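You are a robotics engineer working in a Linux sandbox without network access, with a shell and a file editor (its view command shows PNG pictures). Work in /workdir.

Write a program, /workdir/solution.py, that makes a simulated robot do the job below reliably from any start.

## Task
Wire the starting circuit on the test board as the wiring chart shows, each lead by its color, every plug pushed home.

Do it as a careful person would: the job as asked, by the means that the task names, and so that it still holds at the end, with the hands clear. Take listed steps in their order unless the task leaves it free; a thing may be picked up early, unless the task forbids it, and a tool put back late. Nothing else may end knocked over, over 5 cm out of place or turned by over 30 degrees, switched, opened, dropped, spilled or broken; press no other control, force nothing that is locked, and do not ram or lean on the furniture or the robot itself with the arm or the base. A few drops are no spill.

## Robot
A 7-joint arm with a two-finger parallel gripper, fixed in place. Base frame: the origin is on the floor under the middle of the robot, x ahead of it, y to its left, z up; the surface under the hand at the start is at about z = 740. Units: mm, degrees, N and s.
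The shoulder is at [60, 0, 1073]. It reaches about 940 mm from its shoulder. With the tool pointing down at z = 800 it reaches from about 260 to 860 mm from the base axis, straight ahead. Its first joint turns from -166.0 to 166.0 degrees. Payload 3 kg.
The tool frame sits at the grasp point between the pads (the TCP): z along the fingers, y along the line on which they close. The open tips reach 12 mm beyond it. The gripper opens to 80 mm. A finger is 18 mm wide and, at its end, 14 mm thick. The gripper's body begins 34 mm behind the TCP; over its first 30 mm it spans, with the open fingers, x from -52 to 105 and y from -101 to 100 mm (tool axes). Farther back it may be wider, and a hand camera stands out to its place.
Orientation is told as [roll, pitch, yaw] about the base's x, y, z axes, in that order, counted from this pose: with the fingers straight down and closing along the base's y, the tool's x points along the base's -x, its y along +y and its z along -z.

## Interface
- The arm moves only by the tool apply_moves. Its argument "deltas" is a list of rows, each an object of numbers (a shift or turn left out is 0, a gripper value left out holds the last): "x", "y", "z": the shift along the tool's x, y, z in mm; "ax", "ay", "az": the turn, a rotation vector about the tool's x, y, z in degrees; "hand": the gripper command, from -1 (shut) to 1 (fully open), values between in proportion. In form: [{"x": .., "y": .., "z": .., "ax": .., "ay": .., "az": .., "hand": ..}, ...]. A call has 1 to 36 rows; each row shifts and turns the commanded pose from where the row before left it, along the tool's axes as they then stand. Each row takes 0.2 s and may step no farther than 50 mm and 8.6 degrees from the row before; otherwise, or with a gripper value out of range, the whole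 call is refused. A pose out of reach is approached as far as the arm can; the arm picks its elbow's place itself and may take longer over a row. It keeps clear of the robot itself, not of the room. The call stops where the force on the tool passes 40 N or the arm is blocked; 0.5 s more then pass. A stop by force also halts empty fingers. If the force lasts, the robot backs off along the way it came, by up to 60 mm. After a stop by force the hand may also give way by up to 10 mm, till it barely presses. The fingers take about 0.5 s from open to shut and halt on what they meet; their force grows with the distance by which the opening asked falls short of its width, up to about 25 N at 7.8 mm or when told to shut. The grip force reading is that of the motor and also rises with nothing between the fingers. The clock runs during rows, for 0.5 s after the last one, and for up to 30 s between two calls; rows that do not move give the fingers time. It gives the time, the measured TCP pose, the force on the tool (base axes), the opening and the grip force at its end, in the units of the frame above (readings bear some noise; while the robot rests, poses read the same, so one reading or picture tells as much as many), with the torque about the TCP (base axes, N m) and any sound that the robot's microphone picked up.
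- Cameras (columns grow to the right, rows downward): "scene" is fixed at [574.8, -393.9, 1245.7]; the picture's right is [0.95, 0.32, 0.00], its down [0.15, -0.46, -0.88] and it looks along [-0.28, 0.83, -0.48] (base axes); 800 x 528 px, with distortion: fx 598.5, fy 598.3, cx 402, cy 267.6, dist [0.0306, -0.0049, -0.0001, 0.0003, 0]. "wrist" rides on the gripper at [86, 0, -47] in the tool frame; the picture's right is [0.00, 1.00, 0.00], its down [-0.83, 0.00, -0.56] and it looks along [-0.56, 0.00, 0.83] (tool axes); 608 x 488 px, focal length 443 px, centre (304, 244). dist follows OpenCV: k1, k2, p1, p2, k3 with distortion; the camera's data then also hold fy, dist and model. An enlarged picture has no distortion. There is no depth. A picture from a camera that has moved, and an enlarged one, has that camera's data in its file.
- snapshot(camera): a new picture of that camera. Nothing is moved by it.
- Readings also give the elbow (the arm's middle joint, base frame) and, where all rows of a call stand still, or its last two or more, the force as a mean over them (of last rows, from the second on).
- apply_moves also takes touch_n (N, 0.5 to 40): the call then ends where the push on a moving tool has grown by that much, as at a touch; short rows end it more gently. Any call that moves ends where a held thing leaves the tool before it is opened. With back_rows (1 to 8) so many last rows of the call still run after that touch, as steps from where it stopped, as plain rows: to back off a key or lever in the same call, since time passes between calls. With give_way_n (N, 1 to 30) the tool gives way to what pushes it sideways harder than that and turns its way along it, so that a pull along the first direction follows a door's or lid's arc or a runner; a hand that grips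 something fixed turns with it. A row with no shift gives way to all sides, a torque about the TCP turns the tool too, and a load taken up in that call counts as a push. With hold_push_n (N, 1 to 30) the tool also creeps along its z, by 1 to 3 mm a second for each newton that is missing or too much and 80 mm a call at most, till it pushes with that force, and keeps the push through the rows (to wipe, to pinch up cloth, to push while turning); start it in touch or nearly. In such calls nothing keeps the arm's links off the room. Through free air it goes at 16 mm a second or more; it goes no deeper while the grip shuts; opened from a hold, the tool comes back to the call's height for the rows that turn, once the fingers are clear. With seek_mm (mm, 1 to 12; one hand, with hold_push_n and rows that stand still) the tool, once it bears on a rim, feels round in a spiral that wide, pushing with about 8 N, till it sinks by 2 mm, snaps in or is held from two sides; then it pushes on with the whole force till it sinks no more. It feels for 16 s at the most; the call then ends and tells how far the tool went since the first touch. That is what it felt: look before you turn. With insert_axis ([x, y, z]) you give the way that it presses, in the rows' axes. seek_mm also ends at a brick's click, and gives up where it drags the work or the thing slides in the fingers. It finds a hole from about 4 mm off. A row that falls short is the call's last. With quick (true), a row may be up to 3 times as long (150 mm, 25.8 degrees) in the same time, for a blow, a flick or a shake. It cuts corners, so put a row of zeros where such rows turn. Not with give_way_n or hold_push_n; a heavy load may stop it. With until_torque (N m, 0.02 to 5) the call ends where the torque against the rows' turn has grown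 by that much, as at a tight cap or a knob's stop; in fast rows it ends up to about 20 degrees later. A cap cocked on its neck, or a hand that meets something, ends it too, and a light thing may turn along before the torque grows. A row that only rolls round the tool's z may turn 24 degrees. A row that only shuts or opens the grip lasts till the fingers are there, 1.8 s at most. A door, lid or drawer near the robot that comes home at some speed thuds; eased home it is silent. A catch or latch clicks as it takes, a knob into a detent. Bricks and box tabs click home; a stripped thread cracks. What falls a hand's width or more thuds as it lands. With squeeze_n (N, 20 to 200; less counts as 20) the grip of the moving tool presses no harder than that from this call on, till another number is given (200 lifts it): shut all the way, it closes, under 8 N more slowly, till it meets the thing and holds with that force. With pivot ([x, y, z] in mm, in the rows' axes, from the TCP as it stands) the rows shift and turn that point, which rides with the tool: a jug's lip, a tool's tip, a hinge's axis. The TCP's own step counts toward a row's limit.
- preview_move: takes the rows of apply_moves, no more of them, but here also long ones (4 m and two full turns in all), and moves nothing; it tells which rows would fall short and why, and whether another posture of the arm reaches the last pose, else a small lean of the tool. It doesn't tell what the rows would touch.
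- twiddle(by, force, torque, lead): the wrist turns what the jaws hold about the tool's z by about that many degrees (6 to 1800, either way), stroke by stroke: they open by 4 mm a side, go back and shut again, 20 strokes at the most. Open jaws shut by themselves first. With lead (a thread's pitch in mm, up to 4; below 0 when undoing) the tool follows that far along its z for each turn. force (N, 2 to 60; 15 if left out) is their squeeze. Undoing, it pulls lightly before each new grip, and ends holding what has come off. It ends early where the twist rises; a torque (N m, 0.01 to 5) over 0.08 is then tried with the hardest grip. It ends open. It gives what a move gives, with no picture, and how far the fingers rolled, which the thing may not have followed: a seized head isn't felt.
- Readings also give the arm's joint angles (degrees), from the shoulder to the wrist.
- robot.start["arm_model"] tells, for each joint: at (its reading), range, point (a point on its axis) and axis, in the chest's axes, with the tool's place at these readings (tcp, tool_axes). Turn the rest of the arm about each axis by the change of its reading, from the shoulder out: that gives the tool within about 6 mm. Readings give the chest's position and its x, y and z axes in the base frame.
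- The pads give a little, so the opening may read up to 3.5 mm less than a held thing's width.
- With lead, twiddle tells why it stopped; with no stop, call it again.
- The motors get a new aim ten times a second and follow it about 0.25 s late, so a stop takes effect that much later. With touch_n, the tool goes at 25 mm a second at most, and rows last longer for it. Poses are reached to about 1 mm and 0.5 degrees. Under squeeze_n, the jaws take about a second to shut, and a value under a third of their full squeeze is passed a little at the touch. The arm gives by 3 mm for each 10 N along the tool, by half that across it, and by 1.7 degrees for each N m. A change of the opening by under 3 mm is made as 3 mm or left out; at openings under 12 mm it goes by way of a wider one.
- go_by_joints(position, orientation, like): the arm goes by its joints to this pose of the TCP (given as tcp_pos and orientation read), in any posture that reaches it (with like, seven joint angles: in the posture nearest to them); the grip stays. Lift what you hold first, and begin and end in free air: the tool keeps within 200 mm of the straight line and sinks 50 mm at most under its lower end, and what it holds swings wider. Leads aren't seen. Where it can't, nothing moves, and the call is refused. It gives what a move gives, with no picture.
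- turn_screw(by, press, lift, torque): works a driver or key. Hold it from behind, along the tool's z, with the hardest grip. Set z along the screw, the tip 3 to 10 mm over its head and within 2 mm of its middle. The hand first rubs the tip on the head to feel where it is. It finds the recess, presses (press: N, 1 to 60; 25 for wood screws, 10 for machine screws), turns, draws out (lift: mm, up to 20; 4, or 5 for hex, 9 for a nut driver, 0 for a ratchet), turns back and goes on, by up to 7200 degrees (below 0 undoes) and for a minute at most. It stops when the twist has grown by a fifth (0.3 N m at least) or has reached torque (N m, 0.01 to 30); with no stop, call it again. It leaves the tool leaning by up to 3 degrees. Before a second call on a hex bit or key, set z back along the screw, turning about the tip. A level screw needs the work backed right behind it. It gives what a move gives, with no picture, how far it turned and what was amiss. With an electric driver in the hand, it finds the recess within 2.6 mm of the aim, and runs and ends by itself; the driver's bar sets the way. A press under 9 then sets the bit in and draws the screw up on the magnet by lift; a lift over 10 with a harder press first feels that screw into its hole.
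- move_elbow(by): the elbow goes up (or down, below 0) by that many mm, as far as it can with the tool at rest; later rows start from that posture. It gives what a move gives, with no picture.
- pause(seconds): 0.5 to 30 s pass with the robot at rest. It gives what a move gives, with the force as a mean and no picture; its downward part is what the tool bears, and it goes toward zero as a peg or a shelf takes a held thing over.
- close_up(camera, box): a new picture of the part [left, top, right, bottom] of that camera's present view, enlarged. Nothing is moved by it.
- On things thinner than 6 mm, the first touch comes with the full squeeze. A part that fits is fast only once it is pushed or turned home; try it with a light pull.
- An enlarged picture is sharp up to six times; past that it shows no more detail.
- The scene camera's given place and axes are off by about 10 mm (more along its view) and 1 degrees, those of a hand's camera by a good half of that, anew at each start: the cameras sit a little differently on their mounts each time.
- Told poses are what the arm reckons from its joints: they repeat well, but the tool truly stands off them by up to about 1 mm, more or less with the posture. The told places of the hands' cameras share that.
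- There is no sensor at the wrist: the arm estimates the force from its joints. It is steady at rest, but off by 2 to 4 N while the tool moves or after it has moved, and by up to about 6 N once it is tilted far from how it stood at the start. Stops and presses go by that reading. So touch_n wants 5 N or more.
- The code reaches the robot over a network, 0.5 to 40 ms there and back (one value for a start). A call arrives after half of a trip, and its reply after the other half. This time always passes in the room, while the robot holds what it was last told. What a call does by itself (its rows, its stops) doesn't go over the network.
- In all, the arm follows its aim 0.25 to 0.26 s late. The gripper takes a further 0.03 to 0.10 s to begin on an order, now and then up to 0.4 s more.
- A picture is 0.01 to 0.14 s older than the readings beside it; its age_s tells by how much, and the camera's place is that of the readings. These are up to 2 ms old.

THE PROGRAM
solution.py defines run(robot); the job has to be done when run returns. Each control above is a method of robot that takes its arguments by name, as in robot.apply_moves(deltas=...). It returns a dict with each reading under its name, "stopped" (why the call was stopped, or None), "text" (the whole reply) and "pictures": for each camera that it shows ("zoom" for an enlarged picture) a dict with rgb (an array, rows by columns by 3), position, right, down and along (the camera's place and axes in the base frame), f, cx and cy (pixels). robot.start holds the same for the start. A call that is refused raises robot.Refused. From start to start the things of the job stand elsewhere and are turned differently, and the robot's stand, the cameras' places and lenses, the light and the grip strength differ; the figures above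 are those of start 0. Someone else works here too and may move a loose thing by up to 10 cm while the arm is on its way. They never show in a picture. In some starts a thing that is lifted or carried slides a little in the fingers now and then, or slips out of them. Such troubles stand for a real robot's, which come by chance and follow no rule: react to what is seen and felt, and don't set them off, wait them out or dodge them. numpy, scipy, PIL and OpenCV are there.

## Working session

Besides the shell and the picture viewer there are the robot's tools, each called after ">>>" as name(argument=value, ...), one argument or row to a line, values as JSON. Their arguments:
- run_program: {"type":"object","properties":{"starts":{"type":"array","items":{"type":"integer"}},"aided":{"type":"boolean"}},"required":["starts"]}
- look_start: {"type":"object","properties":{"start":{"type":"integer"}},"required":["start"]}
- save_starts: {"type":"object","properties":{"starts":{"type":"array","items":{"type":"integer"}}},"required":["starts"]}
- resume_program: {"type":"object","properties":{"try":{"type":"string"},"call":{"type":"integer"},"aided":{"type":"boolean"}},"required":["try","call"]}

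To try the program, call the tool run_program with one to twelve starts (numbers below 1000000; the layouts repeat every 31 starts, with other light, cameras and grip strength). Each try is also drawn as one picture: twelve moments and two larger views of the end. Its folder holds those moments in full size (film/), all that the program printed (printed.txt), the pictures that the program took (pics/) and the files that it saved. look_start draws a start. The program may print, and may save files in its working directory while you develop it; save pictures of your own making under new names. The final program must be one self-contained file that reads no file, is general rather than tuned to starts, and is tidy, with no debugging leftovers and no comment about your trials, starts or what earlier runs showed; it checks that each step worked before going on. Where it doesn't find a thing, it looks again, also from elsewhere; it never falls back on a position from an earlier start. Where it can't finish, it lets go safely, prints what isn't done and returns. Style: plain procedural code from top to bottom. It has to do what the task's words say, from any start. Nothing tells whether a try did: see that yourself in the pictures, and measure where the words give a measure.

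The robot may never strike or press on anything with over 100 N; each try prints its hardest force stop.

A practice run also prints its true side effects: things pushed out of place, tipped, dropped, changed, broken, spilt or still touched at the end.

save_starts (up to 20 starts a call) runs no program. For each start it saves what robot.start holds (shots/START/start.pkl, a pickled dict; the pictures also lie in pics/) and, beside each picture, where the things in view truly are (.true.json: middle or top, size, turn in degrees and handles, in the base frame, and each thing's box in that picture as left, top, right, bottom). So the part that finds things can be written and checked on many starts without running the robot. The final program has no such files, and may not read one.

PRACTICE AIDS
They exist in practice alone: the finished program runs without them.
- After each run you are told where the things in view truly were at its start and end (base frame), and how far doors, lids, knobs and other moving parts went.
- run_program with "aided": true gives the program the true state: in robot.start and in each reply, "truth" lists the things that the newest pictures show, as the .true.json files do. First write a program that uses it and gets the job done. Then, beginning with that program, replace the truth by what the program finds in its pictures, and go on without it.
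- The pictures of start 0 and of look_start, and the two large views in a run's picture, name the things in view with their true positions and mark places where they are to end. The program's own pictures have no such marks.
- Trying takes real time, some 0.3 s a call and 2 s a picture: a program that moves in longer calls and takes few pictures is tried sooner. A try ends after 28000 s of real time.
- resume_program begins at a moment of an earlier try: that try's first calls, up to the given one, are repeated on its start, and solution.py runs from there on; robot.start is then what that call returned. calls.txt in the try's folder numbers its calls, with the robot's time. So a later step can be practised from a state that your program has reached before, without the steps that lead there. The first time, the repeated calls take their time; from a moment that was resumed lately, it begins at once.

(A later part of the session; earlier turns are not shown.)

```bash
cd /workdir && cat src/30_board.py src/40_arm.py
```

```text
# ---------------------------------------------------------------- finding the board

def log_colours(view):
    return np.log(view["rgb"].astype(np.float32) + 8.0)


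def box_points(box, inset, pitch):
    u, v = np.meshgrid(np.arange(box[0] + inset, box[1] - inset + 1, pitch),
                       np.arange(box[2] + inset, box[3] - inset + 1, pitch))
    return np.column_stack([u.ravel(), v.ravel(), np.full(u.size, box[4])]).astype(float)


def inside(box, points, margin=0.0):
    return ((points[..., 0] > box[0] - margin) & (points[..., 0] < box[1] + margin)
            & (points[..., 1] > box[2] - margin) & (points[..., 1] < box[3] + margin))


def search_board(view):
    """Best match of the board's pattern of dark blocks, pale plate and wood: (score, board)."""
    logs = cv2.GaussianBlur(log_colours(view), (0, 0), 1.0)
    warmth, light = logs[..., 0] - logs[..., 2], logs.mean(2)
    wooden = warmth > np.percentile(warmth, 55)
    grey = ramp(warmth - np.median(warmth[wooden]), -0.25, -0.45)
    light = light - np.median(light[wooden])
    plate = box_points(PLATE, 6, 8)
    for box in DARK_BLOCKS + GREY_BLOCKS + FITTINGS:
        plate = plate[~inside(box, plate, 10)]
    rim = box_points((-195, 195, -115, 115, 6), 0, 10)
    groups = [(box_points(box, 5, 6), grey * ramp(light, -0.1, -0.35), 0.12) for box in DARK_BLOCKS]
    groups += [(box_points(box, 5, 6), grey * ramp(light, 0.45, 0.25), 0.08) for box in GREY_BLOCKS]
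    groups += [(plate, grey * ramp(light, -0.05, 0.15), 0.26), (rim[~inside(PLATE, rim, 8)], 1 - grey, 0.22)]
    cell, reach = 5.0, 48
    grid = level_grid(BENCH_Z * UP, 1000, cell)
    maps = [sample(image.astype(np.float32), project(view, grid + points[0, 2] * UP)) for points, image, _ in groups]
    facing, distance = bearing(np.moveaxis(grid, 2, 0)) - 90, np.hypot(grid[..., 0], grid[..., 1])
    best = (0.0, None)
    for yaw in range(-180, 180, 3):
        allowed = (np.abs(wrap(facing - yaw)) < 60) & (distance > 300) & (distance < 800) & (maps[0] + maps[-1] + maps[-2] > 0)
        if not allowed.any():
            continue
        total = 0.0
        for (points, _, weight), image in zip(groups, maps):
            kernel = np.zeros((2 * reach + 1, 2 * reach + 1), np.float32)
            cells = np.rint(points @ spin(yaw).T / cell).astype(int) + reach
            np.add.at(kernel, (cells[:, 1], cells[:, 0]), weight / len(points))
            total = total + cv2.filter2D(image, -1, kernel, borderType=cv2.BORDER_CONSTANT)
        top = np.unravel_index(np.argmax(total * allowed), total.shape)
        if total[top] > best[0]:
            best = (float(total[top]), np.append(grid[top], yaw))
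    return best


# ---------------------------------------------------------------- the arm and its clearance

def swing_of(position, heading, tilt):
    """Heading counted from the way back to the robot, in the turn that the wrist allows."""
    return wrap(heading - bearing(position) - 180.0, 45.0 - 0.9 * tilt)


def swung(position, swing, tilt):
    """The goal with that swing, as far as the last joint allows it."""
    return position, bearing(position) + 180 + np.clip(swing, -104 - 1.35 * tilt, 198 - 0.8 * tilt), tilt


def headed_like(goal, position, tilt):
    """The goal at position with the heading of another, as far as the last joint allows it."""
    return swung(position, swing_of(*goal) + wrap(bearing(goal[0]) - bearing(position)), tilt)


def angle_about(axis, start, end):
    return np.degrees(np.arctan2(np.cross(start, end) @ axis, start @ end))


def posture(job, position, heading, tilt):
    """The elbow-up posture for a pose: joint angles, their margin to limits and a straight wrist, and the forearm."""
    x, _, z = attitude(heading, tilt).T
    out, leaning = toward(bearing(position - job["shoulder"])), abs(tilt) > 20
    forearm = out - UP
    for _ in range(6):
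        offset = forearm if leaning else out
        offset = offset - (offset @ z) * z
        offset /= np.linalg.norm(offset)
        wrist = position - 207 * z - 88 * offset - job["shoulder"]
        reach, out = np.linalg.norm(wrist), toward(bearing(wrist))
        if reach > 715:
            return np.zeros(7), -1.0, np.array([position, position])
        upper = np.arccos(wrist[2] / reach) - np.arccos((326.6 ** 2 + reach ** 2 - 392.8 ** 2) / (2 * 326.6 * reach))
        elbow = 326.6 * (np.sin(upper) * out + np.cos(upper) * UP)
        lower = np.degrees(np.arctan2((wrist - elbow) @ out, (wrist - elbow)[2])) + 12.1
        forearm = np.sin(np.radians(lower)) * out + np.cos(np.radians(lower)) * UP
    lean = np.degrees(upper) - 14.6
    hinge = np.cross(offset, z)
    joints = np.array([bearing(out), lean, 0, lower - lean, angle_about(forearm, np.cross(UP, out), hinge),
                       angle_about(hinge, forearm, z), wrap(angle_about(z, -offset, x), -45)])
    low, high = job["limits"].T
    margin = min((joints - low).min(), (high - joints).min(), joints[3] - 25, 2 * (joints[5] - 10) if leaning else 90)
    return joints, margin, np.linspace(wrist, elbow, 8) + job["shoulder"]


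def prism(outline, y0, y1, pitch=7.0):
    """Points on a solid of the hand: an outline in the tool's x-z plane, drawn along y."""
    outline = np.array(outline, float)
    edge = np.vstack([np.linspace(a, b, int(np.linalg.norm(b - a) / pitch) + 1, endpoint=False)
                      for a, b in zip(outline, np.roll(outline, -1, 0))])
    return np.array([(x, y, z) for y in np.linspace(y0, y1, int((y1 - y0) / pitch) + 2) for x, z in edge])


HAND = np.vstack([
    prism([(-20, -34), (20, -34), (30, -100), (-30, -100)], -102, 102),
    prism([(-52, -46), (-30, -46), (-30, -86), (-52, -86)], -18, 18),
    prism([(96, -50), (115, -75), (92, -90), (74, -65)], -15, 15),
    prism([(80, -72), (88, -84), (30, -108), (28, -94)], -7, 7),
    prism([(-36, -100), (36, -100), (36, -168), (-36, -168)], -94, 105, 12),
    prism([(-48, -108), (48, -108), (50, -285), (-50, -285)], -45, 45, 14)])


def finger_points(opening):
    inner = opening / 2
    finger = np.vstack([prism([(-9, 12), (9, 12), (9, -8), (-9, -8)], inner, inner + 14, 4),
                        prism([(-10, -22), (10, -22), (10, -34), (-10, -34)], inner + 13, inner + 27, 5)])
    return np.vstack([finger, finger * [1, -1, 1]])


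def board_solid(board, box):
    """A box of the board frame as a solid: (middle, axes, half sizes)."""
    middle = from_board(board, [(box[0] + box[1]) / 2, (box[2] + box[3]) / 2, box[4] / 2])
    return middle, spin(board[3]), np.array([box[1] - box[0], box[3] - box[2], box[4]]) / 2


def chart_solid(chart):
    foot, top = np.array(CHART_FACE, float)
    slope = np.append(0.0, top - foot) / np.linalg.norm(top - foot)
    axes = spin(chart[3]) @ np.column_stack([[1, 0, 0], np.cross(slope, [1, 0, 0]), slope])
    middle = from_board(chart, np.append(0.0, (foot + top) / 2)) + 10 * axes[:, 1]
    return middle, axes, np.array([CHART_WIDTH / 2 + 8, 18, np.linalg.norm(top - foot) / 2 + 8])


def distance_to(solids, points):
    """Distance of each point from the nearest solid, below 0 inside one."""
    nearest = np.full(len(points), np.inf)
    for middle, axes, half in solids:
        over = np.abs((points - middle) @ axes) - half
        nearest = np.minimum(nearest, np.linalg.norm(np.maximum(over, 0), axis=1) + np.minimum(over.max(1), 0))
    return nearest


def fixed_solids(job):
    boxes = [PLATE] + DARK_BLOCKS + GREY_BLOCKS + FITTINGS
    for u, v, z in (SOCKETS[name] for name in job["seated"]):
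        boxes.append((u - 7, u + 7, v - 7, v + 7, z + 26))
        boxes.append((u - 3, u + 3, v - 3, v + 3, z + 38))
    return [board_solid(job["board"], box) for box in boxes] + [chart_solid(job["chart"])]


def room_at(job, solids, position, heading, tilt, opening):
    """Clearance of the fingers, clearance of the hand and arm, and the joints' margin at a pose."""
    axes = attitude(heading, tilt)
    _, margin, forearm = posture(job, position, heading, tilt)
    links = min(distance_to(solids, forearm).min(), forearm[:, 2].min() - job["board"][2]) - 80
    hand = distance_to(solids, HAND @ axes.T + position).min()
    return distance_to(solids, finger_points(opening) @ axes.T + position).min(), min(hand, links), margin


# ---------------------------------------------------------------- moving

def tool_pose(job):
    reading = job["reading"]
    return (np.array(reading["tcp_pos"], float),
            Rotation.from_euler("xyz", reading["orientation"], degrees=True).as_matrix() @ TOOL_DOWN)


def tool_state(job):
    """The present position, heading and tilt."""
    position, axes = tool_pose(job)
    return position, bearing(axes[:, 1]) + 90, np.degrees(np.arctan2(axes[2, 0], -axes[2, 2]))


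def rows_through(position, axes, poses):
    rows = []
    for next_position, next_axes in poses:
        turn = Rotation.from_matrix(axes.T @ next_axes).as_rotvec(degrees=True)
        count = int(np.linalg.norm(turn) / 8.4) + 1
        for _ in range(count):
            step = axes.T @ (next_position - position) / count
            rows.append(dict(zip(("x", "y", "z", "ax", "ay", "az"), map(float, [*step, *turn / count]))))
            axes = axes @ turned(turn / count)
        position = next_position
    return rows


def path_through(state, goals, step):
    """States, a row apart, from state through the goals; the heading keeps within the last joint's turn."""
    path = []
    for goal in goals:
        start = np.array([*state[0], swing_of(*state), state[2]])
        change = np.array([*goal[0], swing_of(*goal), goal[2]]) - start
        sweep = abs(change[3] + wrap(bearing(goal[0]) - bearing(state[0])))
        count = int(max(np.linalg.norm(change[:3]) / step, np.hypot(sweep, change[4]) / 6.5)) + 1
        for point in start + np.outer(np.arange(1, count + 1) / count, change):
            path.append((point[:3], bearing(point) + 180 + point[3], point[4]))
        state = goal
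    return path


def send(job, rows, **options):
    """Runs rows and notes what was heard; True if all of them ran."""
    for first in range(0, len(rows), 36):
        job["reading"] = job["robot"].apply_moves(deltas=rows[first:first + 36], **options)
        job["heard"] += " " + str(job["reading"].get("heard", ""))
        job["popped"] |= "pop" in str(job["reading"].get("heard", ""))
        dbg_move(job, rows[first:first + 36], options)  # DBG
        if job["reading"]["stopped"]:
            return False
    return True


def rows_to(job, goals, step=35.0):
    path = path_through(tool_state(job), goals, step)
    return rows_through(*tool_pose(job), [(p, attitude(heading, tilt)) for p, heading, tilt in path])


def move(job, *goals, step=35.0, opening=None, **options):
    """Moves through goals, each (position, heading, tilt); True on arrival."""
    rows = rows_to(job, goals, step)
    if opening is not None:
        rows[0]["hand"] = opening / 40.0 - 1.0
    return send(job, rows, **options) and np.linalg.norm(tool_pose(job)[0] - goals[-1][0]) < 8


def shift(job, vector, step=35.0, **options):
    """Shifts the commanded pose, whatever load the tool bears."""
    count = int(np.linalg.norm(vector) / step) + 1
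    row = dict(zip("xyz", map(float, tool_pose(job)[1].T @ vector / count)))
    return send(job, [row] * count, **options)


def set_grip(job, opening):
    """Sets the opening, again if a stop by force has halted the fingers."""
    for _ in range(2):
        if send(job, [{"hand": opening / 40.0 - 1.0}]):
            break
    return job["reading"]["grip_width"]


def raise_elbow(job):
    if abs(job["reading"]["joint angles"][2]) > 15:
        with suppress(job["robot"].Refused):
            job["reading"] = job["robot"].move_elbow(by=300)
        dbg_move(job, [], {})  # DBG


def rise(job, goal):
    """Moves up to goal; where the arm is too folded or too stretched for that, it makes room as well."""
    outward = toward(bearing(goal[0])) * (100 if np.linalg.norm(goal[0][:2]) < 550 else -60)
    return move(job, goal, step=25) or move(job, headed_like(goal, goal[0] + outward, 0.0), step=25)


def travel(job, goal, opening=None):
    """Takes the empty hand to goal: up, across above the leads and the chart, and down."""
    position, heading, tilt = tool_state(job)
    near = np.linalg.norm((goal[0] - position)[:2]) < 25 and abs(wrap(goal[1] - heading)) < 15 and abs(goal[2] - tilt) < 15
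    if near:
        return move(job, goal, opening=opening)
    height = BENCH_Z + (CRUISE if "chart" in job else 340)
    while True:
        start = (np.append(position[:2], max(position[2], height)), heading, tilt)
        end = (np.append(goal[0][:2], max(goal[0][2], height)), *goal[1:])
        if height >= BENCH_Z + 340 or all(
                distance_to([chart_solid(job["chart"])], HAND @ attitude(h, t).T + p).min() > 25
                for p, h, t in path_through(start, [end], 35.0)):
            break
        height += 40
    risen = rise(job, start)
    raise_elbow(job)
    if not risen or abs(job["reading"]["joint angles"][2]) > 35:
        reset_posture(job, end)
    if not move(job, end, opening=opening) and not reset_posture(job, end):
        return False
    return move(job, goal)


def reset_posture(job, goal):
    """Goes by the joints to the elbow-up posture of a pose high over the bench."""
    position = np.append(goal[0][:2], max(goal[0][2], BENCH_Z + 380))
    shift(job, UP * max(0.0, BENCH_Z + 380 - tool_pose(job)[0][2]))
    angles = Rotation.from_matrix(attitude(*goal[1:]) @ TOOL_DOWN).as_euler("xyz", degrees=True)
    try:
        job["reading"] = job["robot"].go_by_joints(position=position.tolist(), orientation=angles.tolist(),
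                                                   like=posture(job, position, *goal[1:])[0].tolist())
    except job["robot"].Refused:
        return False
    return not job["reading"]["stopped"] and move(job, goal)


def carry(job, goal):
    """Takes a hanging lead to goal in stages, with the elbow kept up."""
    for stage in path_through(tool_state(job), [goal], 22)[13:-5:14] + [goal]:
        if not move(job, stage, step=22):
            return False
        raise_elbow(job)
    if abs(job["reading"]["joint angles"][2]) > 70 and not reset_posture(job, goal):
        return False
    job["reading"] = job["robot"].pause(seconds=1.5)
    return True


def photograph(job, box=None, steady=False):
    """A view of the wrist camera, enlarged if a box is given."""
    if not steady:
        job["reading"] = job["robot"].pause(seconds=0.5)
    if box is None:
        picture = job["robot"].snapshot(camera="wrist")["pictures"]["wrist"]
    else:
        picture = job["robot"].close_up(camera="wrist", box=[int(edge) for edge in box])["pictures"]["zoom"]
    dbg_picture(job, picture)  # DBG
    return make_view(dict(picture, tool=tool_pose(job), opening=job["reading"]["grip_width"]), job["mount"])


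def viewpoint(job, target, distance, swing=0.0, tilt=34.0):
    """The goal at which the wrist camera looks at target from that distance."""
    heading = bearing(target) + 180 + swing
    return target - attitude(heading, tilt) @ (job["eye"] + distance * job["gaze"]), heading, tilt


def look_down(job, target, distance):
    """A view of target from above and from the robot's side of the bench, or None."""
    swing = wrap(job["board"][3] + 90 - bearing(target))
    for tilt in (30, 15, 0, -15):
        goal = viewpoint(job, target, distance, swing, tilt)
        if posture(job, *goal)[1] > 15 and travel(job, goal, opening=80):
            return photograph(job)
    return None
```

```bash
cd /workdir && cat src/45_calib.py src/50_plugs.py
```

```text
# ---------------------------------------------------------------- measuring the board

def ring_response(view, middle, half, cell):
    """How well a socket's ring, brass or glaring white, fits at each point of a level grid round middle."""
    patch = sample(log_colours(view), project(view, level_grid(middle, half + 9, cell)), np.nan)
    if np.isnan(patch).any():
        return np.zeros((2 * round(half / cell) + 1,) * 2, np.float32)
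    radius = np.linalg.norm(level_grid(np.zeros(3), 9, cell), axis=2)
    ring, rest = (radius > 4.0) & (radius < 6.25), (radius < 3.6) | (radius > 6.6) & (radius < 8.0)
    kernel = (ring / ring.sum() - rest / rest.sum()).astype(np.float32)
    responses = [cv2.matchTemplate(ramp(tone - np.percentile(tone, 30), 0.05, full).astype(np.float32), kernel, cv2.TM_CCORR)
                 for tone, full in ((patch[..., 0] - patch[..., 2], 0.6), (patch.mean(2), 0.8))]
    return responses[0] if responses[0].max() > 0.4 else responses[1]


def find_ring(view, middle, half):
    """The pixel of the ring's middle, if one shows within half of where it is expected."""
    cell = 0.25
    response = ring_response(view, middle, half, cell)
    if response.max() < 0.4 or response.max() > response[1:-1, 1:-1].max():
        return None
    weight = np.maximum(response - 0.9 * response.max(), 0)
    return project(view, np.tensordot(weight, level_grid(middle, half, cell), 2) / weight.sum())


def sight_rings(job, view, half):
    """Sightings (view, socket, pixel) of the rings, all of them shifted alike by up to half."""
    view = make_view(view, job["mount"])
    places = {name: from_board(job["board"], place) for name, place in SOCKETS.items()}
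    votes = sum(cv2.GaussianBlur(cv2.dilate(np.maximum(ring_response(view, place, half, 0.5), 0) ** 2, np.ones((7, 7))), (0, 0), 2)
                for place in places.values())
    offset = level_grid(np.zeros(3), half, 0.5).reshape(-1, 3)[votes.argmax()]
    seen = [(view, name, find_ring(view, place + offset, 4)) for name, place in places.items()]
    return [sighting for sighting in seen if sighting[2] is not None]


def fit_board(job, height, doubt):
    """Fits the board's pose and the wrist camera's mount to the sightings; the bench is at height, give or take doubt."""
    def misses(values):
        rows = [(project(make_view(view, values[4:]), from_board(values[:4], SOCKETS[name])) - pixel)
                * np.linalg.norm(view["eye"] - job["board"][:3]) / view["f"] / 0.4 for view, name, pixel in job["sightings"]]
        return np.concatenate(rows + [values[4:7] / 6, values[7:] / 0.8, [(values[2] - height) / doubt]])

    fit = least_squares(misses, np.append(job["board"], job["mount"]), loss="soft_l1", x_scale=[1, 1, 1, .3, 1, 1, 1, .2, .2, .2])
    job["board"], job["mount"] = fit.x[:4], fit.x[4:]
    return 0.4 * np.percentile(np.abs(fit.fun[:-7]), 80)


def locate_board(job):
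    """Finds the board roughly, in the scene camera or else by sweeping the bench with the wrist camera."""
    robot = job["robot"]
    score, board = search_board(make_view(robot.snapshot(camera="scene")["pictures"]["scene"]))
    first = bearing(tool_pose(job)[0])
    targets = [board[:3]] if score > 0.55 else []
    targets += [520 * toward(first + turn) + BENCH_Z * UP for turn in (0, 35, -35, 70, -70)]
    for target in targets:
        goal = viewpoint(job, target, 470)
        if not (reset_posture(job, goal) or travel(job, goal)):
            continue
        score, board = search_board(photograph(job))
        dbg("board", score, board)  # DBG
        if score > 0.6:
            job["board"] = board
            if measure_board(job):
                return True
    return False


def measure_board(job):
    """Sights the sockets from several sides, which fixes both the board and the camera's mount."""
    views, job["sightings"] = [], []
    for u, distance, swing, tilt in ((0, 360, 0, 30), (-50, 290, -80, 20), (50, 290, 30, 50), (60, 250, 90, -10),
                                     (0, 300, 170, 0), (-70, 250, 110, -15), (0, 240, -10, 10)):
        if travel(job, viewpoint(job, from_board(job["board"], [u, 0, 45]), distance, swing, tilt)):
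            views.append(photograph(job))
            job["sightings"] += sight_rings(job, views[-1], 20)
            if len(job["sightings"]) < 4:
                return False
            error = fit_board(job, BENCH_Z, 3)
            dbg("rings", len(job["sightings"]), error, job["board"], job["mount"])  # DBG
    job["sightings"] = [sighting for view in views for sighting in sight_rings(job, view, 2)]
    return len(job["sightings"]) >= 25 and fit_board(job, BENCH_Z, 10) < 1.0


def locate_chart(job):
    """Finds the chart, which stands behind the board and which the hand has to keep off."""
    across, up = (g.ravel() for g in np.meshgrid(np.linspace(-1, 1, 15), np.linspace(0, 1, 9)))
    rim = (np.abs(across) == 1) | (up == 0) | (up == 1)
    foot, top = np.array(CHART_FACE, float)

    def face(grow):
        share = up[rim] + (2 * up[rim] - 1) * grow / np.linalg.norm(top - foot)
        return np.column_stack([across[rim] * (CHART_WIDTH / 2 + grow), foot + np.outer(share, top - foot)])

    for u in (30, -60, 120):
        if not travel(job, viewpoint(job, from_board(job["board"], [u, 270, 90]), 560, 0, 2)):
            continue
        view = photograph(job)
        logs = log_colours(view)
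        warmth = logs[..., 0] - logs[..., 2]
        paper = ramp(warmth - np.percentile(warmth, 75), -0.25, -0.45) * ramp(logs.mean(2) - np.median(logs), -0.3, 0.0)
        paper = cv2.GaussianBlur(paper.astype(np.float32), (0, 0), 2.0)
        feet = from_board(job["board"], [(a, b, 0) for a in range(-200, 201, 8) for b in range(200, 421, 6)])
        fits = []
        for yaw in job["board"][3] + np.arange(-30, 31, 2):
            inner, outer = (sample(paper, project(view, feet[:, None] + face(grow) @ spin(yaw).T), np.nan) for grow in (-6, 6))
            scores = np.nan_to_num(inner - outer).mean(1)
            fits.append((scores.max(), np.append(feet[scores.argmax()], yaw)))
        score, chart = max(fits, key=lambda fit: fit[0])
        dbg("chart", score, chart)  # DBG
        if score > 0.3:
            job["chart"] = chart
            return True
    return False


# ---------------------------------------------------------------- seeing the plugs

MAP_CELL = 3.0
MAP = level_grid(np.zeros(3), 720, MAP_CELL)[100:-100]
STATIONS = [(-330, -60, 0), (330, -60, 0), (0, -120, 0), (-330, 140, 0), (330, 140, 0), (0, 100, 0), (-540, -60, 0), (540, -60, 0)]


def colour_maps(view):
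    """For each lead colour and for bare wood, how much each pixel looks like it."""
    logs = log_colours(view)
    tones = np.stack([logs.mean(2), logs[..., 0] - logs[..., 1], logs[..., 1] - logs[..., 2]], -1)
    warmth = tones[..., 1] + tones[..., 2]
    wood = np.median(tones[np.abs(warmth - np.percentile(warmth, 80)) < 0.12], axis=0)
    light, rg, gb = (tones - wood).transpose(2, 0, 1)
    maps = {"red": ramp(rg - gb, 0.25, 0.6), "green": ramp(-rg, 0.28, 0.5),
            "yellow": ramp(gb - rg + 0.4 * np.minimum(light, 0.1), 0.17, 0.42) * ramp(rg, -0.45, -0.25)}
    neutral = ramp(-gb - rg, 0.2, 0.42) * (1 - maps["green"]) * (1 - maps["red"])
    thin = cv2.morphologyEx(logs.max(2), cv2.MORPH_BLACKHAT, np.ones((11, 11)))
    dark = ramp(thin, 0.6, 1.0) * ramp(light, -0.5, -0.8) * (1 - maps["green"]) * (1 - maps["red"])
    maps["black"], maps["white"] = np.maximum(neutral * ramp(light, 0.05, -0.15), dark), neutral * ramp(light, 0.05, 0.25)
    maps["wood"] = 1 - np.maximum.reduce([neutral, dark, maps["red"], maps["green"], maps["yellow"]])
    return {name: image.astype(np.float32) for name, image in maps.items()}


def plug_pattern():
    """Points (along, across) on and round a plug's outline, and weights that add up to 1 on a plug."""
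    along, across = (g.ravel() for g in np.meshgrid(np.arange(-30, 19.1, 1.5), np.arange(-10.5, 10.6, 1.5)))
    half = np.interp(along, [-23, -13.1, -13], [2.2, 4, 6])
    depth = np.minimum(half - np.abs(across), BODY / 2 - along)
    weights = np.clip(depth / 2.5, -1, 1) * (depth > -4.6) * ((along < BODY / 2) | (np.abs(across) > 2.5))
    weights = np.where(weights > 0, weights / weights[weights > 0].sum(), weights / -weights[weights < 0].sum())
    return along[weights != 0], across[weights != 0], weights[weights != 0]


PATTERN = plug_pattern()


def axis_of(plug):
    """A plug is (x, y, z, heading, rise): the middle of its body and the way its pin points."""
    heading, rise = np.radians(plug[..., 3]), np.radians(plug[..., 4])
    return np.stack([np.cos(heading) * np.cos(rise), np.sin(heading) * np.cos(rise), np.sin(rise)], -1)


def plug_scores(view, image, plugs):
    along, across, weights = PATTERN
    axes = axis_of(plugs)
    sides = np.cross(axes, plugs[:, :3] - view["eye"])
    sides /= np.linalg.norm(sides, axis=1, keepdims=True)
    points = plugs[:, None, :3] + along[:, None] * axes[:, None] + across[:, None] * sides[:, None]
    return sample(image, project(view, points)) @ weights


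def climb(scores, start, steps, rounds=30):
    """Pattern search for the top of a function that scores many points at once."""
    moves = np.stack(np.meshgrid(*[[0, -step, step] if step else [0] for step in steps]), -1).reshape(-1, len(steps))
    best, size = np.array(start, float), 1.0
    for _ in range(rounds):
        values = scores(best + size * moves)
        best = best + size * moves[values.argmax()]
        size *= 0.5 if values.argmax() == 0 else 1.0
        if size < 0.05:
            break
    return float(values.max()), best


def bench_maps(job, view):
    """The colour maps, and under "open" the pixels hidden neither by the board, the chart nor the fingers."""
    shown = np.ones(view["rgb"].shape[:2], np.float32)
    corners = np.array([(x, y, z) for x in (-1, 1) for y in (-1, 1) for z in (-1, 1)])
    solids = [board_solid(job["board"], box) for box in [PLATE] + DARK_BLOCKS + GREY_BLOCKS + FITTINGS]
    clouds = [middle + (corners * (half + 1)) @ axes.T for middle, axes, half in solids + [chart_solid(job["chart"])]]
    position, axes = view["tool"]
    clouds += np.split(finger_points(view["opening"]) @ axes.T + position, 2)
    for cloud in clouds:
        cloud = cloud[(cloud - view["eye"]) @ view["axes"][:, 2] > 20]
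        if len(cloud) > 2:
            cv2.fillConvexPoly(shown, cv2.convexHull(np.rint(project(view, cloud)).astype(np.int32)), 0.0)
    return dict(colour_maps(view), open=shown)


def round_plug(plug, along, across):
    """Level grid of points at the plug's height, by their distances along and across it."""
    along, across = np.meshgrid(along, across)
    return plug[:3] + along[..., None] * toward(plug[3]) + across[..., None] * toward(plug[3] + 90)


def find_plugs(job, view, maps, colour, middle, half):
    """The plugs of a colour, two at most, that lie on the bench within half of middle."""
    grid = level_grid(np.append(middle[:2], job["board"][2] + 6), half, 1.5)
    solid = cv2.GaussianBlur(sample(maps[colour], project(view, grid)), (0, 0), 2.6) * sample(maps["open"], project(view, grid))
    solid *= cv2.blur(sample(maps["wood"], project(view, grid)), (25, 25)) > 0.2
    peaks = (solid > 0.62) & (solid == cv2.dilate(solid, np.ones((9, 9))))
    turns = np.array([[*(slide * toward(heading)), heading, 0] for heading in range(0, 360, 12) for slide in (-6, -3, 0, 3, 6)])
    fits, kept = [], []
    for point in grid[peaks][np.argsort(-solid[peaks])[:60]]:
        starts = np.append(point, [0, 0]) + turns
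        start = starts[plug_scores(view, maps[colour], starts).argmax()]
        score, plug = climb(lambda plugs: plug_scores(view, maps[colour], plugs), start, [1.5, 1.5, 0, 5, 0])
        beside_pin = project(view, round_plug(plug, np.arange(17, 27), [-3.5, 3.5]))
        fits.append((score - 0.6 * sample(maps[colour], beside_pin).mean(), plug))
    for score, plug in sorted(fits, key=lambda fit: -fit[0]):
        body, flanks = (project(view, round_plug(plug, np.arange(-20, 21, 2), across)) for across in ([0], [-12, 12]))
        if (score > 0.7 and sample(maps["open"], body).mean() > 0.75 and sample(maps["wood"], flanks).mean() > 0.3
                and all(np.linalg.norm(plug[:3] - other[:3]) > 11 for other in kept)):
            kept.append(plug)
            dbg("   plug", colour, score, to_board(job["board"], plug[:3]), wrap(plug[3] - job["board"][3]))  # DBG
    return kept[:2]


def in_the_way(view, maps, colour, plug):
    """The area of cables across the plug and where the finger tips go down beside it, in square mm; those near by count a little."""
    points = round_plug(plug, np.arange(-22, 30), np.arange(-27, 28))
    along, across = np.meshgrid(np.arange(-22, 30), np.abs(np.arange(-27, 28)))
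    others = np.maximum.reduce([maps[name] for name in CHART if name != colour and {name, colour} != {"black", "white"}])
    own, others = (sample(image * maps["open"], project(view, points)) > 0.6 for image in (maps[colour], others))
    cables = own & (across > 10) | others & (across > 6)
    crossing = others & (across < 4) & (np.abs(along) < BODY / 2)
    return (cables & (along > -13) & (along < 7)).sum() + crossing.sum() + 0.04 * cables.sum()


def chart_bench(job, view, maps):
    """Enters what a view shows into the map of the bench and into the lists of loose plugs."""
    pixels = project(view, from_board(job["board"], MAP))
    shown = sample(maps["open"], pixels) > 0.99
    for name in job["map"]:
        job["map"][name] = np.where(shown, sample(maps[name], pixels) > 0.5, job["map"][name])
    job["top"] |= job["map"]["wood"]
    middle = view["eye"] + view["axes"][:, 2] * (job["board"][2] - view["eye"][2]) / view["axes"][2, 2]
    found = {colour: find_plugs(job, view, maps, colour, middle, 360) for colour in CHART}
    for colour, plugs in found.items():
        unseen = [old for old in job["loose"][colour] if all(np.linalg.norm(old[:3] - new[:3]) > 11 for new in plugs)
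                  and sample(maps["open"], project(view, round_plug(old, [-25, 0, 25], [-12, 12]))).min() < 0.5]
        job["loose"][colour] = (plugs + unseen)[:2]
    return found


def survey(job, colour, count):
    """Looks over the bench until it has seen count plugs of the colour; gives each with what is in its way."""
    hint = np.mean([plug[:3] for plug in job["loose"][colour]] or [job["board"][:3]], axis=0)
    stations = from_board(job["board"], STATIONS)
    seen = []
    for index in np.argsort(np.linalg.norm(stations - hint, axis=1) + 300 * (np.arange(len(stations)) >= 2)):
        view = look_down(job, stations[index], 450)
        if view is None:
            continue
        maps = bench_maps(job, view)
        seen += [(plug, in_the_way(view, maps, colour, plug)) for plug in chart_bench(job, view, maps)[colour]
                 if all(np.linalg.norm(plug[:3] - other[:3]) > 11 for other, _ in seen)]
        if len(seen) >= count:
            break
    return seen



def plug_outline():
    """Rows (along, across, outward along, outward across, on the body's side, on its end) round a plug."""
    rows = [(t, 2, 0, 1, 0, 0) for t in np.arange(16, 25, 0.7)]
    rows += [(BODY / 2 + PIN - 2 + 2 * np.cos(a), 2 * np.sin(a), np.cos(a), np.sin(a), 0, 0) for a in (0.2, 0.6, 1.0)]
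    rows += [(t, np.interp(t, [-23, -13], [2.75, 4.25]), 0, 1, 0, 0) for t in np.arange(-22.4, -15, 0.6)]
    rows += [(t, 0, 0, 1, 1, 0) for t in np.arange(-9, 10, 1.5)]
    rows += [(BODY / 2, y, 1, 0, 0, 1) for y in (2.8, 3.3, 3.8, 4.3)]
    return np.vstack([rows, np.array(rows) * [1, -1, 1, -1, -1, 1]]).T


def fit_plug(views, plug):
    """A plug's pose, with its height and rise, from its outline in two close views: (score, plug)."""
    along, across, out_along, out_across, on_side, on_end = plug_outline()
    images = [cv2.GaussianBlur(-np.diff(log_colours(view), axis=2), (0, 0), 0.7) for view in views]

    def scores(plugs):
        axes, total = axis_of(plugs), 0.0
        for view, image in zip(views, images):
            rays = plugs[:, :3] - view["eye"]
            sides = np.cross(axes, rays)
            slant = np.abs((axes * rays).sum(1)) / np.linalg.norm(sides, axis=1)
            sides /= np.linalg.norm(sides, axis=1, keepdims=True)
            half = 1.5 + 4.5 * (np.abs(sides[:, 2]) + np.sqrt(1 - sides[:, 2] ** 2))
            inner, outer = (sample(image, project(view, plugs[:, None, :3]
                                                  + (along + gap * out_along + 4.5 * np.outer(slant, on_end))[..., None] * axes[:, None]
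                                                  + (across + gap * out_across + np.outer(half, on_side))[..., None] * sides[:, None]))
                            for gap in (-0.6, 0.6))
            steps = np.where(along > 14, np.maximum((inner - outer) @ [0.3, 1.0], 0), np.linalg.norm(inner - outer, axis=2))
            total = total + np.sqrt(steps).mean(1)
        return total / len(views)

    sight = (views[-1]["eye"] - plug[:3]) / (views[-1]["eye"][2] - plug[2])
    starts = np.array([[*(plug[:3] + lift * sight + slide * toward(plug[3])), plug[3] + turn, rise] for lift in range(-2, 15, 2)
                       for slide in (-2, -1, 0, 1, 2) for turn in (-2, 0, 2) for rise in range(-30, 21, 5)])
    return max((climb(scores, start, [0.4, 0.4, 1, 1, 2.5]) for start in starts[np.argsort(-scores(starts))[:3]]), key=lambda fit: fit[0])


def fit_cable(job, views, colour, stretch):
    """A level stretch of cable, given like a plug, from two close views: (score, stretch)."""
    images = [cv2.GaussianBlur(bench_maps(job, view)[colour], (0, 0), 1.5) for view in views]

    def scores(stretches):
        axes = axis_of(stretches)[:, None]
        line = stretches[:, None, :3] + np.arange(-12, 13, 2.0)[:, None] * axes
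        return np.min([sum(weight * sample(image, project(view, line + across * np.cross(axes, UP))).mean(1)
                           for across, weight in ((-1, 0.5), (1, 0.5), (-5, -0.5), (5, -0.5))) for view, image in zip(views, images)], axis=0)

    starts = np.array([[*(stretch[:3] + across * toward(stretch[3] + 90) + lift * UP), stretch[3] + turn, 0]
                       for across in np.arange(-12, 12.1, 1) for lift in range(-4, 21, 3) for turn in range(-24, 25, 6)])
    return climb(scores, starts[scores(starts).argmax()], [0.5, 0.5, 1.5, 3, 0])
```

```bash
cd /workdir && cat src/55_hold.py src/60_plan.py
```

```text
# ---------------------------------------------------------------- seeing the plug in the hand

# A hold tells where the root of the pin would be from the TCP if the plug sat straight (along the plug, across it
# and toward the camera), and by how much the plug has pitched, pin toward the camera, about the pads' middle.
NOMINAL_HOLD = np.array([GRIP_BACK + BODY / 2, 0, -GRIP_RISE, 0])
PADS = np.array([3.0, 0, -GRIP_RISE])


def held_points(holds, points):
    """For each hold, where points of the plug, counted from the root of its pin, are in the tool's axes."""
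    along, across, near = np.moveaxis(holds[:, None, :3] + points - PADS, 2, 0)
    cos, sin = np.cos(np.radians(holds[:, 3:])), np.sin(np.radians(holds[:, 3:]))
    return (np.stack([along * cos - near * sin, across, along * sin + near * cos], -1) + PADS) @ attitude(0, LEAN)


def held_outline(face_shows):
    """Points on the outline of a held plug and their outward directions; it differs if the body's end face shows."""
    rows = [(t, 2, 0, 0, 1) for t in np.arange(1.5, 7, 0.5)]
    rows += [(PIN - 2 + 2 * np.cos(a), 2 * np.sin(a), 0, np.cos(a), np.sin(a)) for a in np.radians(np.arange(5, 96, 10))]
    rows += [(0, y, 1.8 if face_shows else 4.5, 1, 0) for y in np.arange(0.1, 1.6, 0.2)]
    rows += [(0, y, -4.5 if face_shows else 4.5, 1, 0) for y in np.arange(2.5, 4.1, 0.2)]
    rows += [(t, 6, 4.2, 0, 1) for t in np.arange(-6, -2, 0.4)]
    rows = np.vstack([rows, np.array(rows) * [1, -1, 1, 1, -1]])
    return rows[:, :3], np.column_stack([rows[:, 3:], np.zeros(len(rows))])


def fit_hold(view):
    """How the plug sits in the fingers: (the share of its outline that shows sharply there, hold)."""
    image = cv2.GaussianBlur(log_colours(view), (0, 0), 0.001 * view["f"])
    position, axes = view["tool"]
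    outlines = held_outline(False), held_outline(True)

    def best_of(holds, gap):
        root, tip = np.moveaxis(held_points(holds, np.array([(0, 0, 0), (PIN, 0, 0)])) @ axes.T + position, 1, 0)
        face_shows = (((view["eye"] - root) * (tip - root)).sum(1) > 0)[:, None, None]
        points, normals = (np.where(face_shows, shown, hidden) for hidden, shown in zip(*outlines))
        inner, outer = (sample(image, project(view, held_points(holds, points + side * normals) @ axes.T + position)) for side in (-gap, gap))
        scores = np.sqrt(np.minimum(np.linalg.norm(inner - outer, axis=2) / (0.2 + 1.33 * gap), 1.0)).mean(1)
        scores += 0.005 * np.minimum(holds[:, 3], 0)
        return scores.max(), holds[scores.argmax()]

    straight = best_of(NOMINAL_HOLD + [(along, across, 0, 0) for along in np.arange(-9, 10, 0.2) for across in np.arange(-2, 2.1, 0.2)], 0.35)
    pitched = best_of(straight[1] + [(along, across, 0, pitch) for along in np.arange(-2.5, 2.6, 0.12) for across in (-0.1, 0, 0.1)
                                     for pitch in range(-16, 23, 2)], 0.15)
    return pitched if pitched[0] > 0.875 else (min(straight[0], 0.875), straight[1])

# ---------------------------------------------------------------- planning

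def loose_solids(job, plug):
    """The loose plugs other than the given one, as solids."""
    return [(other[:3] + toward(other[3]) * 2, spin(other[3]), np.array([25.0, 7.0, 6.0]))
            for plugs in job["loose"].values() for other in plugs if np.linalg.norm(other[:3] - plug[:3]) > 8]


def grasp_of(job, plug, grip=PLUGGING):
    """The pose for taking a plug.  For plugging in, the hand leans over the cable as far as the bench lets it
    and no farther than the plug's rise asks; otherwise the finger tips stay above any cable."""
    turn, tilt = grip
    if grip == PLUGGING:
        tilt += min(plug[4], 0.0)
        position = plug[:3] + attitude(plug[3], tilt) @ attitude(0, LEAN).T @ [-GRIP_BACK, 0, GRIP_RISE]
        return np.append(position[:2], max(position[2], job["board"][2] + 6 + GRIP_RISE)), plug[3], tilt
    tips = toward(abs(tilt)) @ [12, 9, 0]
    return np.append(plug[:2], tips + max(plug[2] - 2, job["board"][2] + 5)), plug[3] + turn, tilt


def squared(grip):
    """The grip as it is once the closing fingers have turned the plug."""
    return 180 * round(grip[0] / 180), grip[1]


def raised(goal, height):
    return goal[0] + height * UP, *goal[1:]


def look_pose(grasp):
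    """Where the camera sees the plug well, a little short of a grasp."""
    position, heading, tilt = grasp
    return position + 65 * UP - (25 + 0.3 * tilt) * toward(heading), heading, tilt


def fits(job, solids, grasp, spare=0.0):
    """Whether the open hand can look at a plug and take it."""
    if distance_to(solids, HAND[::3] @ attitude(*grasp[1:]).T + grasp[0]).min() < 3 + spare:
        return False
    for pose in (grasp, look_pose(grasp)):
        fingers, hand, margin = room_at(job, solids, *pose, 26)
        if fingers < 1.5 + spare or hand < 3 + spare or margin < 5 + spare:
            return False
    return True


def map_at(job, image, points):
    return sample(image.astype(np.float32), (to_board(job["board"], points) - MAP[0, 0])[..., :2] / MAP_CELL)


def distances_within(cells):
    return cv2.distanceTransform(cells.astype(np.uint8), cv2.DIST_L2, 5) * MAP_CELL


def edge_distances(job):
    """For each cell of the map, how far it lies inside the part of the bench top that has been seen."""
    top = (job["top"] | inside(PLATE, MAP, 40)).astype(np.uint8)
    for step, size in ((cv2.MORPH_CLOSE, 4), (cv2.MORPH_OPEN, 13), (cv2.MORPH_CLOSE, 21)):
        top = cv2.morphologyEx(top, step, np.ones((size, size)), borderValue=0)
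    return distances_within(top)


def bare_for(job, colour):
    """The cells of the map that are bare wood once the lead of that colour is lifted."""
    return job["map"]["wood"] | cv2.dilate(job["map"][colour].astype(np.uint8), np.ones((3, 3))).astype(bool)


def free_spots(job, plug):
    """Places with a heading where a plug would lie on bare wood, well inside the bench's edges."""
    own = np.linalg.norm((from_board(job["board"], MAP) - plug[:3] + 12 * toward(plug[3]))[..., :2], axis=2) < 40
    bare, edges = job["map"]["wood"] | own & ~inside(PLATE, MAP, 3), edge_distances(job)
    points = from_board(job["board"], MAP[::5, ::5][(edges[::5, ::5] > 50) & bare[::5, ::5]]) + 6 * UP
    spots = []
    for heading in np.arange(0, 360, 15) + job["board"][3]:
        patch = round_plug(np.array([0, 0, 0, heading]), np.arange(-34, 39, 3), np.arange(-36, 37, 3)).reshape(-1, 3)
        clear = (map_at(job, bare, points[:, None] + patch) < 0.5).sum(1) <= 2
        spots += [[*point, heading, 0] for point in points[clear]]
    return np.array(spots).reshape(-1, 5)


def usable_grips(job, plug, grips, spare=0.0):
    """Those of the grips for which there is room at a plug and which have not failed there."""
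    solids = fixed_solids(job) + loose_solids(job, plug)
    failed = [grip for place, grip in job["missed"] if np.linalg.norm(place - plug[:3]) < 8]
    return [grip for grip in grips if failed.count(grip) < 1 + (grip == PLUGGING) and len(failed) < 5
            and fits(job, solids, grasp_of(job, plug, grip), spare)]


def sprung_back(spots, plug, anchor):
    """Where a plug that is moved to each spot comes to rest: its cable takes back half of a stretch and most of a turn."""
    away, before = (spots[:, :3] - anchor) * [1, 1, 0], (plug[:3] - anchor) * [1, 1, 0]
    radius = np.linalg.norm(away, axis=1, keepdims=True)
    turn = wrap(bearing(away.T) - bearing(before) + plug[3] - spots[:, 3])
    return np.column_stack([spots[:, :3] - away / radius * np.clip(0.5 * (radius - np.linalg.norm(before)), 0, 35),
                            spots[:, 3] + np.clip(0.8 * turn, -30, 30), spots[:, 4]])


def plan_shift(job, plug, socket):
    """For the free plug of a lead that is seated in socket: a grip, and a spot where it could be taken for plugging in; or None."""
    solids, anchor = fixed_solids(job) + loose_solids(job, plug), from_board(job["board"], SOCKETS[socket])
    grips, spots = usable_grips(job, plug, MOVING, -1.0), free_spots(job, plug)
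    away, sprung = spots[:, :3] - anchor, sprung_back(spots, plug, anchor)
    bend = np.abs(wrap(spots[:, 3] - bearing(away.T)))
    others = np.maximum.reduce([job["map"][colour] for colour in CHART if socket not in CHART[colour]])
    cost = np.linalg.norm(spots[:, :3] - plug[:3], axis=1) + 1.2 * np.abs(wrap(spots[:, 3] - plug[3])) + 1.5 * np.maximum(bend - 45, 0)
    cost += 150 * sum(np.linalg.norm(spots[:, :3] - old, axis=1) < 25 for old in job["tried"])
    cost += 8 * np.maximum(40 - map_at(job, distances_within(~others), sprung[:, :3]), 0)
    order = np.argsort(cost)
    order = order[(np.linalg.norm(away, axis=1) + 0.4 * bend < TETHER + 45)[order]]
    for spare, spare_after in ((10.0, 4.0), (3.0, 0.0), (3.0, None)) if grips else ():
        for spot, rest in zip(spots[order[:1200]], sprung[order[:1200]]):
            if (spare_after is None or fits(job, solids, grasp_of(job, rest), spare_after)) and fits(job, solids, grasp_of(job, spot), spare):
                for grip in grips[:4]:
                    grasp, place = grasp_of(job, plug, grip), grasp_of(job, spot, squared(grip))
                    if abs(swing_of(*place) - swing_of(*grasp)) < 200 and fits(job, solids, place):
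                        return grip, spot
    return None


def plan_laying(job, colour, grip, near):
    """For a lead that hangs from the hand: where the hand lands its lower end, and the spot for the held end."""
    bare = bare_for(job, colour)
    solids = fixed_solids(job) + loose_solids(job, np.zeros(5))
    spots = free_spots(dict(job, map={"wood": bare}), np.zeros(5))
    back = -axis_of(spots)[:, None]
    lines = spots[:, None, :3] + np.arange(0, 281, 8)[:, None] * back
    room = distances_within(bare | (edge_distances(job) == 0))
    cost = (0.3 * np.linalg.norm(spots[:, :3] - near, axis=1) + 6 * np.maximum(110 - map_at(job, edge_distances(job), lines).min(1), 0)
            + 8 * np.maximum(50 - map_at(job, room, lines), 0).mean(1) + 1000 * inside(PLATE, to_board(job["board"], lines), 50).any(1)
            + 5 * np.maximum(120 - distance_to([chart_solid(job["chart"])], lines[:, -1]), 0))
    cost += 150 * sum(np.linalg.norm(spots[:, :3] - old, axis=1) < 40 for old in job["tried"])
    for index in np.argsort(cost)[:2000]:
        place = grasp_of(job, spots[index], grip)
        landing = swung(np.append(lines[index, -1, :2], job["board"][2] + HANG), swing_of(*place), 0)
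        if fits(job, solids, grasp_of(job, spots[index]), 12) and fits(job, solids, place, 5) and posture(job, *landing)[1] > 5:
            return landing, spots[index]
    return None


def cable_grasps(job, colour):
    """Straight stretches of a lead on bare wood, each with a grip; those a little behind a plug come first."""
    points = from_board(job["board"], MAP[job["map"][colour] & (edge_distances(job) > 15)]) + 6 * UP
    plugs = [plug[:3] for plug in job["loose"][colour]]
    cable, options, looked = cv2.dilate(job["map"][colour].astype(np.uint8), np.ones((3, 3))), [], []
    for heading in np.arange(0, 180, 15) if len(points) else []:
        origin = np.array([0, 0, 0, heading])
        line, flanks = (round_plug(origin, np.arange(-12, 13, 3), across).reshape(-1, 3)
                        for across in ([0], [side * gap for side in (-1, 1) for gap in range(9, 22, 3)]))
        straight = map_at(job, cable, points[:, None] + line).mean(1)
        clear = map_at(job, job["map"]["wood"], points[:, None] + flanks).mean(1)
        good = (straight > 0.85) & (clear > 0.75)
        for point, value in zip(points[good], (straight + 5 * clear)[good]):
            ahead = min((plug - point for plug in plugs), key=np.linalg.norm, default=70 * toward(heading))
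            options.append((value - abs(np.linalg.norm(ahead) - 60) / 40, np.append(point, [heading + 180 * (ahead @ toward(heading) < 0), 0])))
    for _, stretch in sorted(options, key=lambda option: -option[0]):
        if all(np.linalg.norm(stretch[:3] - other[:3]) > 15 for other in looked):
            looked.append(stretch)
            for grip in usable_grips(job, stretch, MOVING, 1.0)[:1]:
                yield stretch, grip


def seat_pose(job, socket, heading, hold, height=0.0):
    """The pose in which a held plug, sitting straight, has its body height above the socket's mouth."""
    root = from_board(job["board"], SOCKETS[socket]) + height * UP
    return root - attitude(heading, LEAN - 90) @ attitude(0, LEAN).T @ hold[:3], heading, LEAN - 90


def heading_values(job, socket, seated):
    """For each heading with room for the hand at a socket, how ample that room is."""
    solids = fixed_solids(dict(job, seated=[name for name in seated if name != socket]))
    values = {}
    for heading in job["board"][3] + np.arange(-70, 171, 5):
        fingers, hand, margin = room_at(job, solids, *seat_pose(job, socket, heading, NOMINAL_HOLD, 1), 23)
        if min(fingers, hand) > 1 and margin > 4:
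            margin = min(margin, posture(job, *seat_pose(job, socket, heading, NOMINAL_HOLD, 70))[1])
            balked = sum(name == socket and abs(heading - old) < 12 for name, old in job["balked"])
            values[heading] = min(hand, 1.5 * (margin - 3), 15) + 0.02 * min(hand, 2 * margin) - 2 * balked
    return values


def lane_spot(job, socket, lane, distance):
    return np.append(from_board(job["board"], [*SOCKETS[socket][:2], 6]) + distance * toward(lane), [lane, 0])


def landing_pose(job, hover, lane):
    """Where the hand is when the hanging plug is over the far end of its lane."""
    return headed_like(hover, np.append(hover[0][:2], job["board"][2] + HANG) + (LANE + 45) * toward(lane) + 60 * toward(hover[1]), 0.0)


def lane_values(job, colour, socket):
    """For each direction from a socket, how well the lead's free plug would lie there."""
    bare, edges, values = bare_for(job, colour), edge_distances(job), {}
    others = dict(job, seated=[*job["seated"], socket], loose={name: plugs for name, plugs in job["loose"].items() if name != colour})
    solids = fixed_solids(others) + loose_solids(others, np.zeros(5))
    standing = from_board(job["board"], np.reshape([SOCKETS[name] for name in job["seated"]], (-1, 3)))
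    for lane in job["board"][3] + np.arange(-180, 180, 5):
        strip = round_plug(lane_spot(job, socket, lane, LANE), np.arange(-60, 91, 3), np.arange(-45, 46, 3))
        edge = map_at(job, edges, strip[15]).min()
        if edge < 30 or inside(PLATE, to_board(job["board"], strip), 5).any() or distance_to([chart_solid(job["chart"])], strip[15]).min() < 110:
            continue
        _, hand, margin = np.mean([np.clip(room_at(job, solids, *grasp_of(job, lane_spot(job, socket, lane, LANE + off)), 27), -5, 20)
                                   for off in (-30, 0, 20)], axis=0)
        clutter = (map_at(job, bare, strip) < 0.5).sum()
        along, across, _ = ((standing - lane_spot(job, socket, lane, 0)[:3]) @ spin(lane)).T
        failed = sum(name == socket and abs(wrap(lane - old)) < 25 for name, old in job["failed"])
        values[lane] = (0.4 * hand + 0.25 * margin + 0.15 * min(edge, 70) - 5 * min(clutter, 8) / 8 - 0.06 * clutter
                        - 4 * (ramp(np.abs(across), 45, 15) * (along > 0)).sum() - 10 * failed)
    return values


def plan_lead(job, colour):
    """The socket to fill first, the hand's heading there and the lane for the free plug, or None."""
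    options = []
    for first, second in (CHART[colour], CHART[colour][::-1]):
        later = max(heading_values(job, second, [*job["seated"], first]).values(), default=-99)
        lanes = lane_values(job, colour, first)
        for heading, room in heading_values(job, first, job["seated"]).items():
            options += [(value + min(room, 13) + 0.2 * room + min(later, 12) + 0.12 * min(abs(wrap(heading - lane)), 90), first, heading, lane)
                        for lane, value in lanes.items()]
    return next(((socket, heading, lane) for _, socket, heading, lane in sorted(options, reverse=True)
                 if posture(job, *landing_pose(job, seat_pose(job, socket, heading, NOMINAL_HOLD), lane))[1] > 5), None)
```

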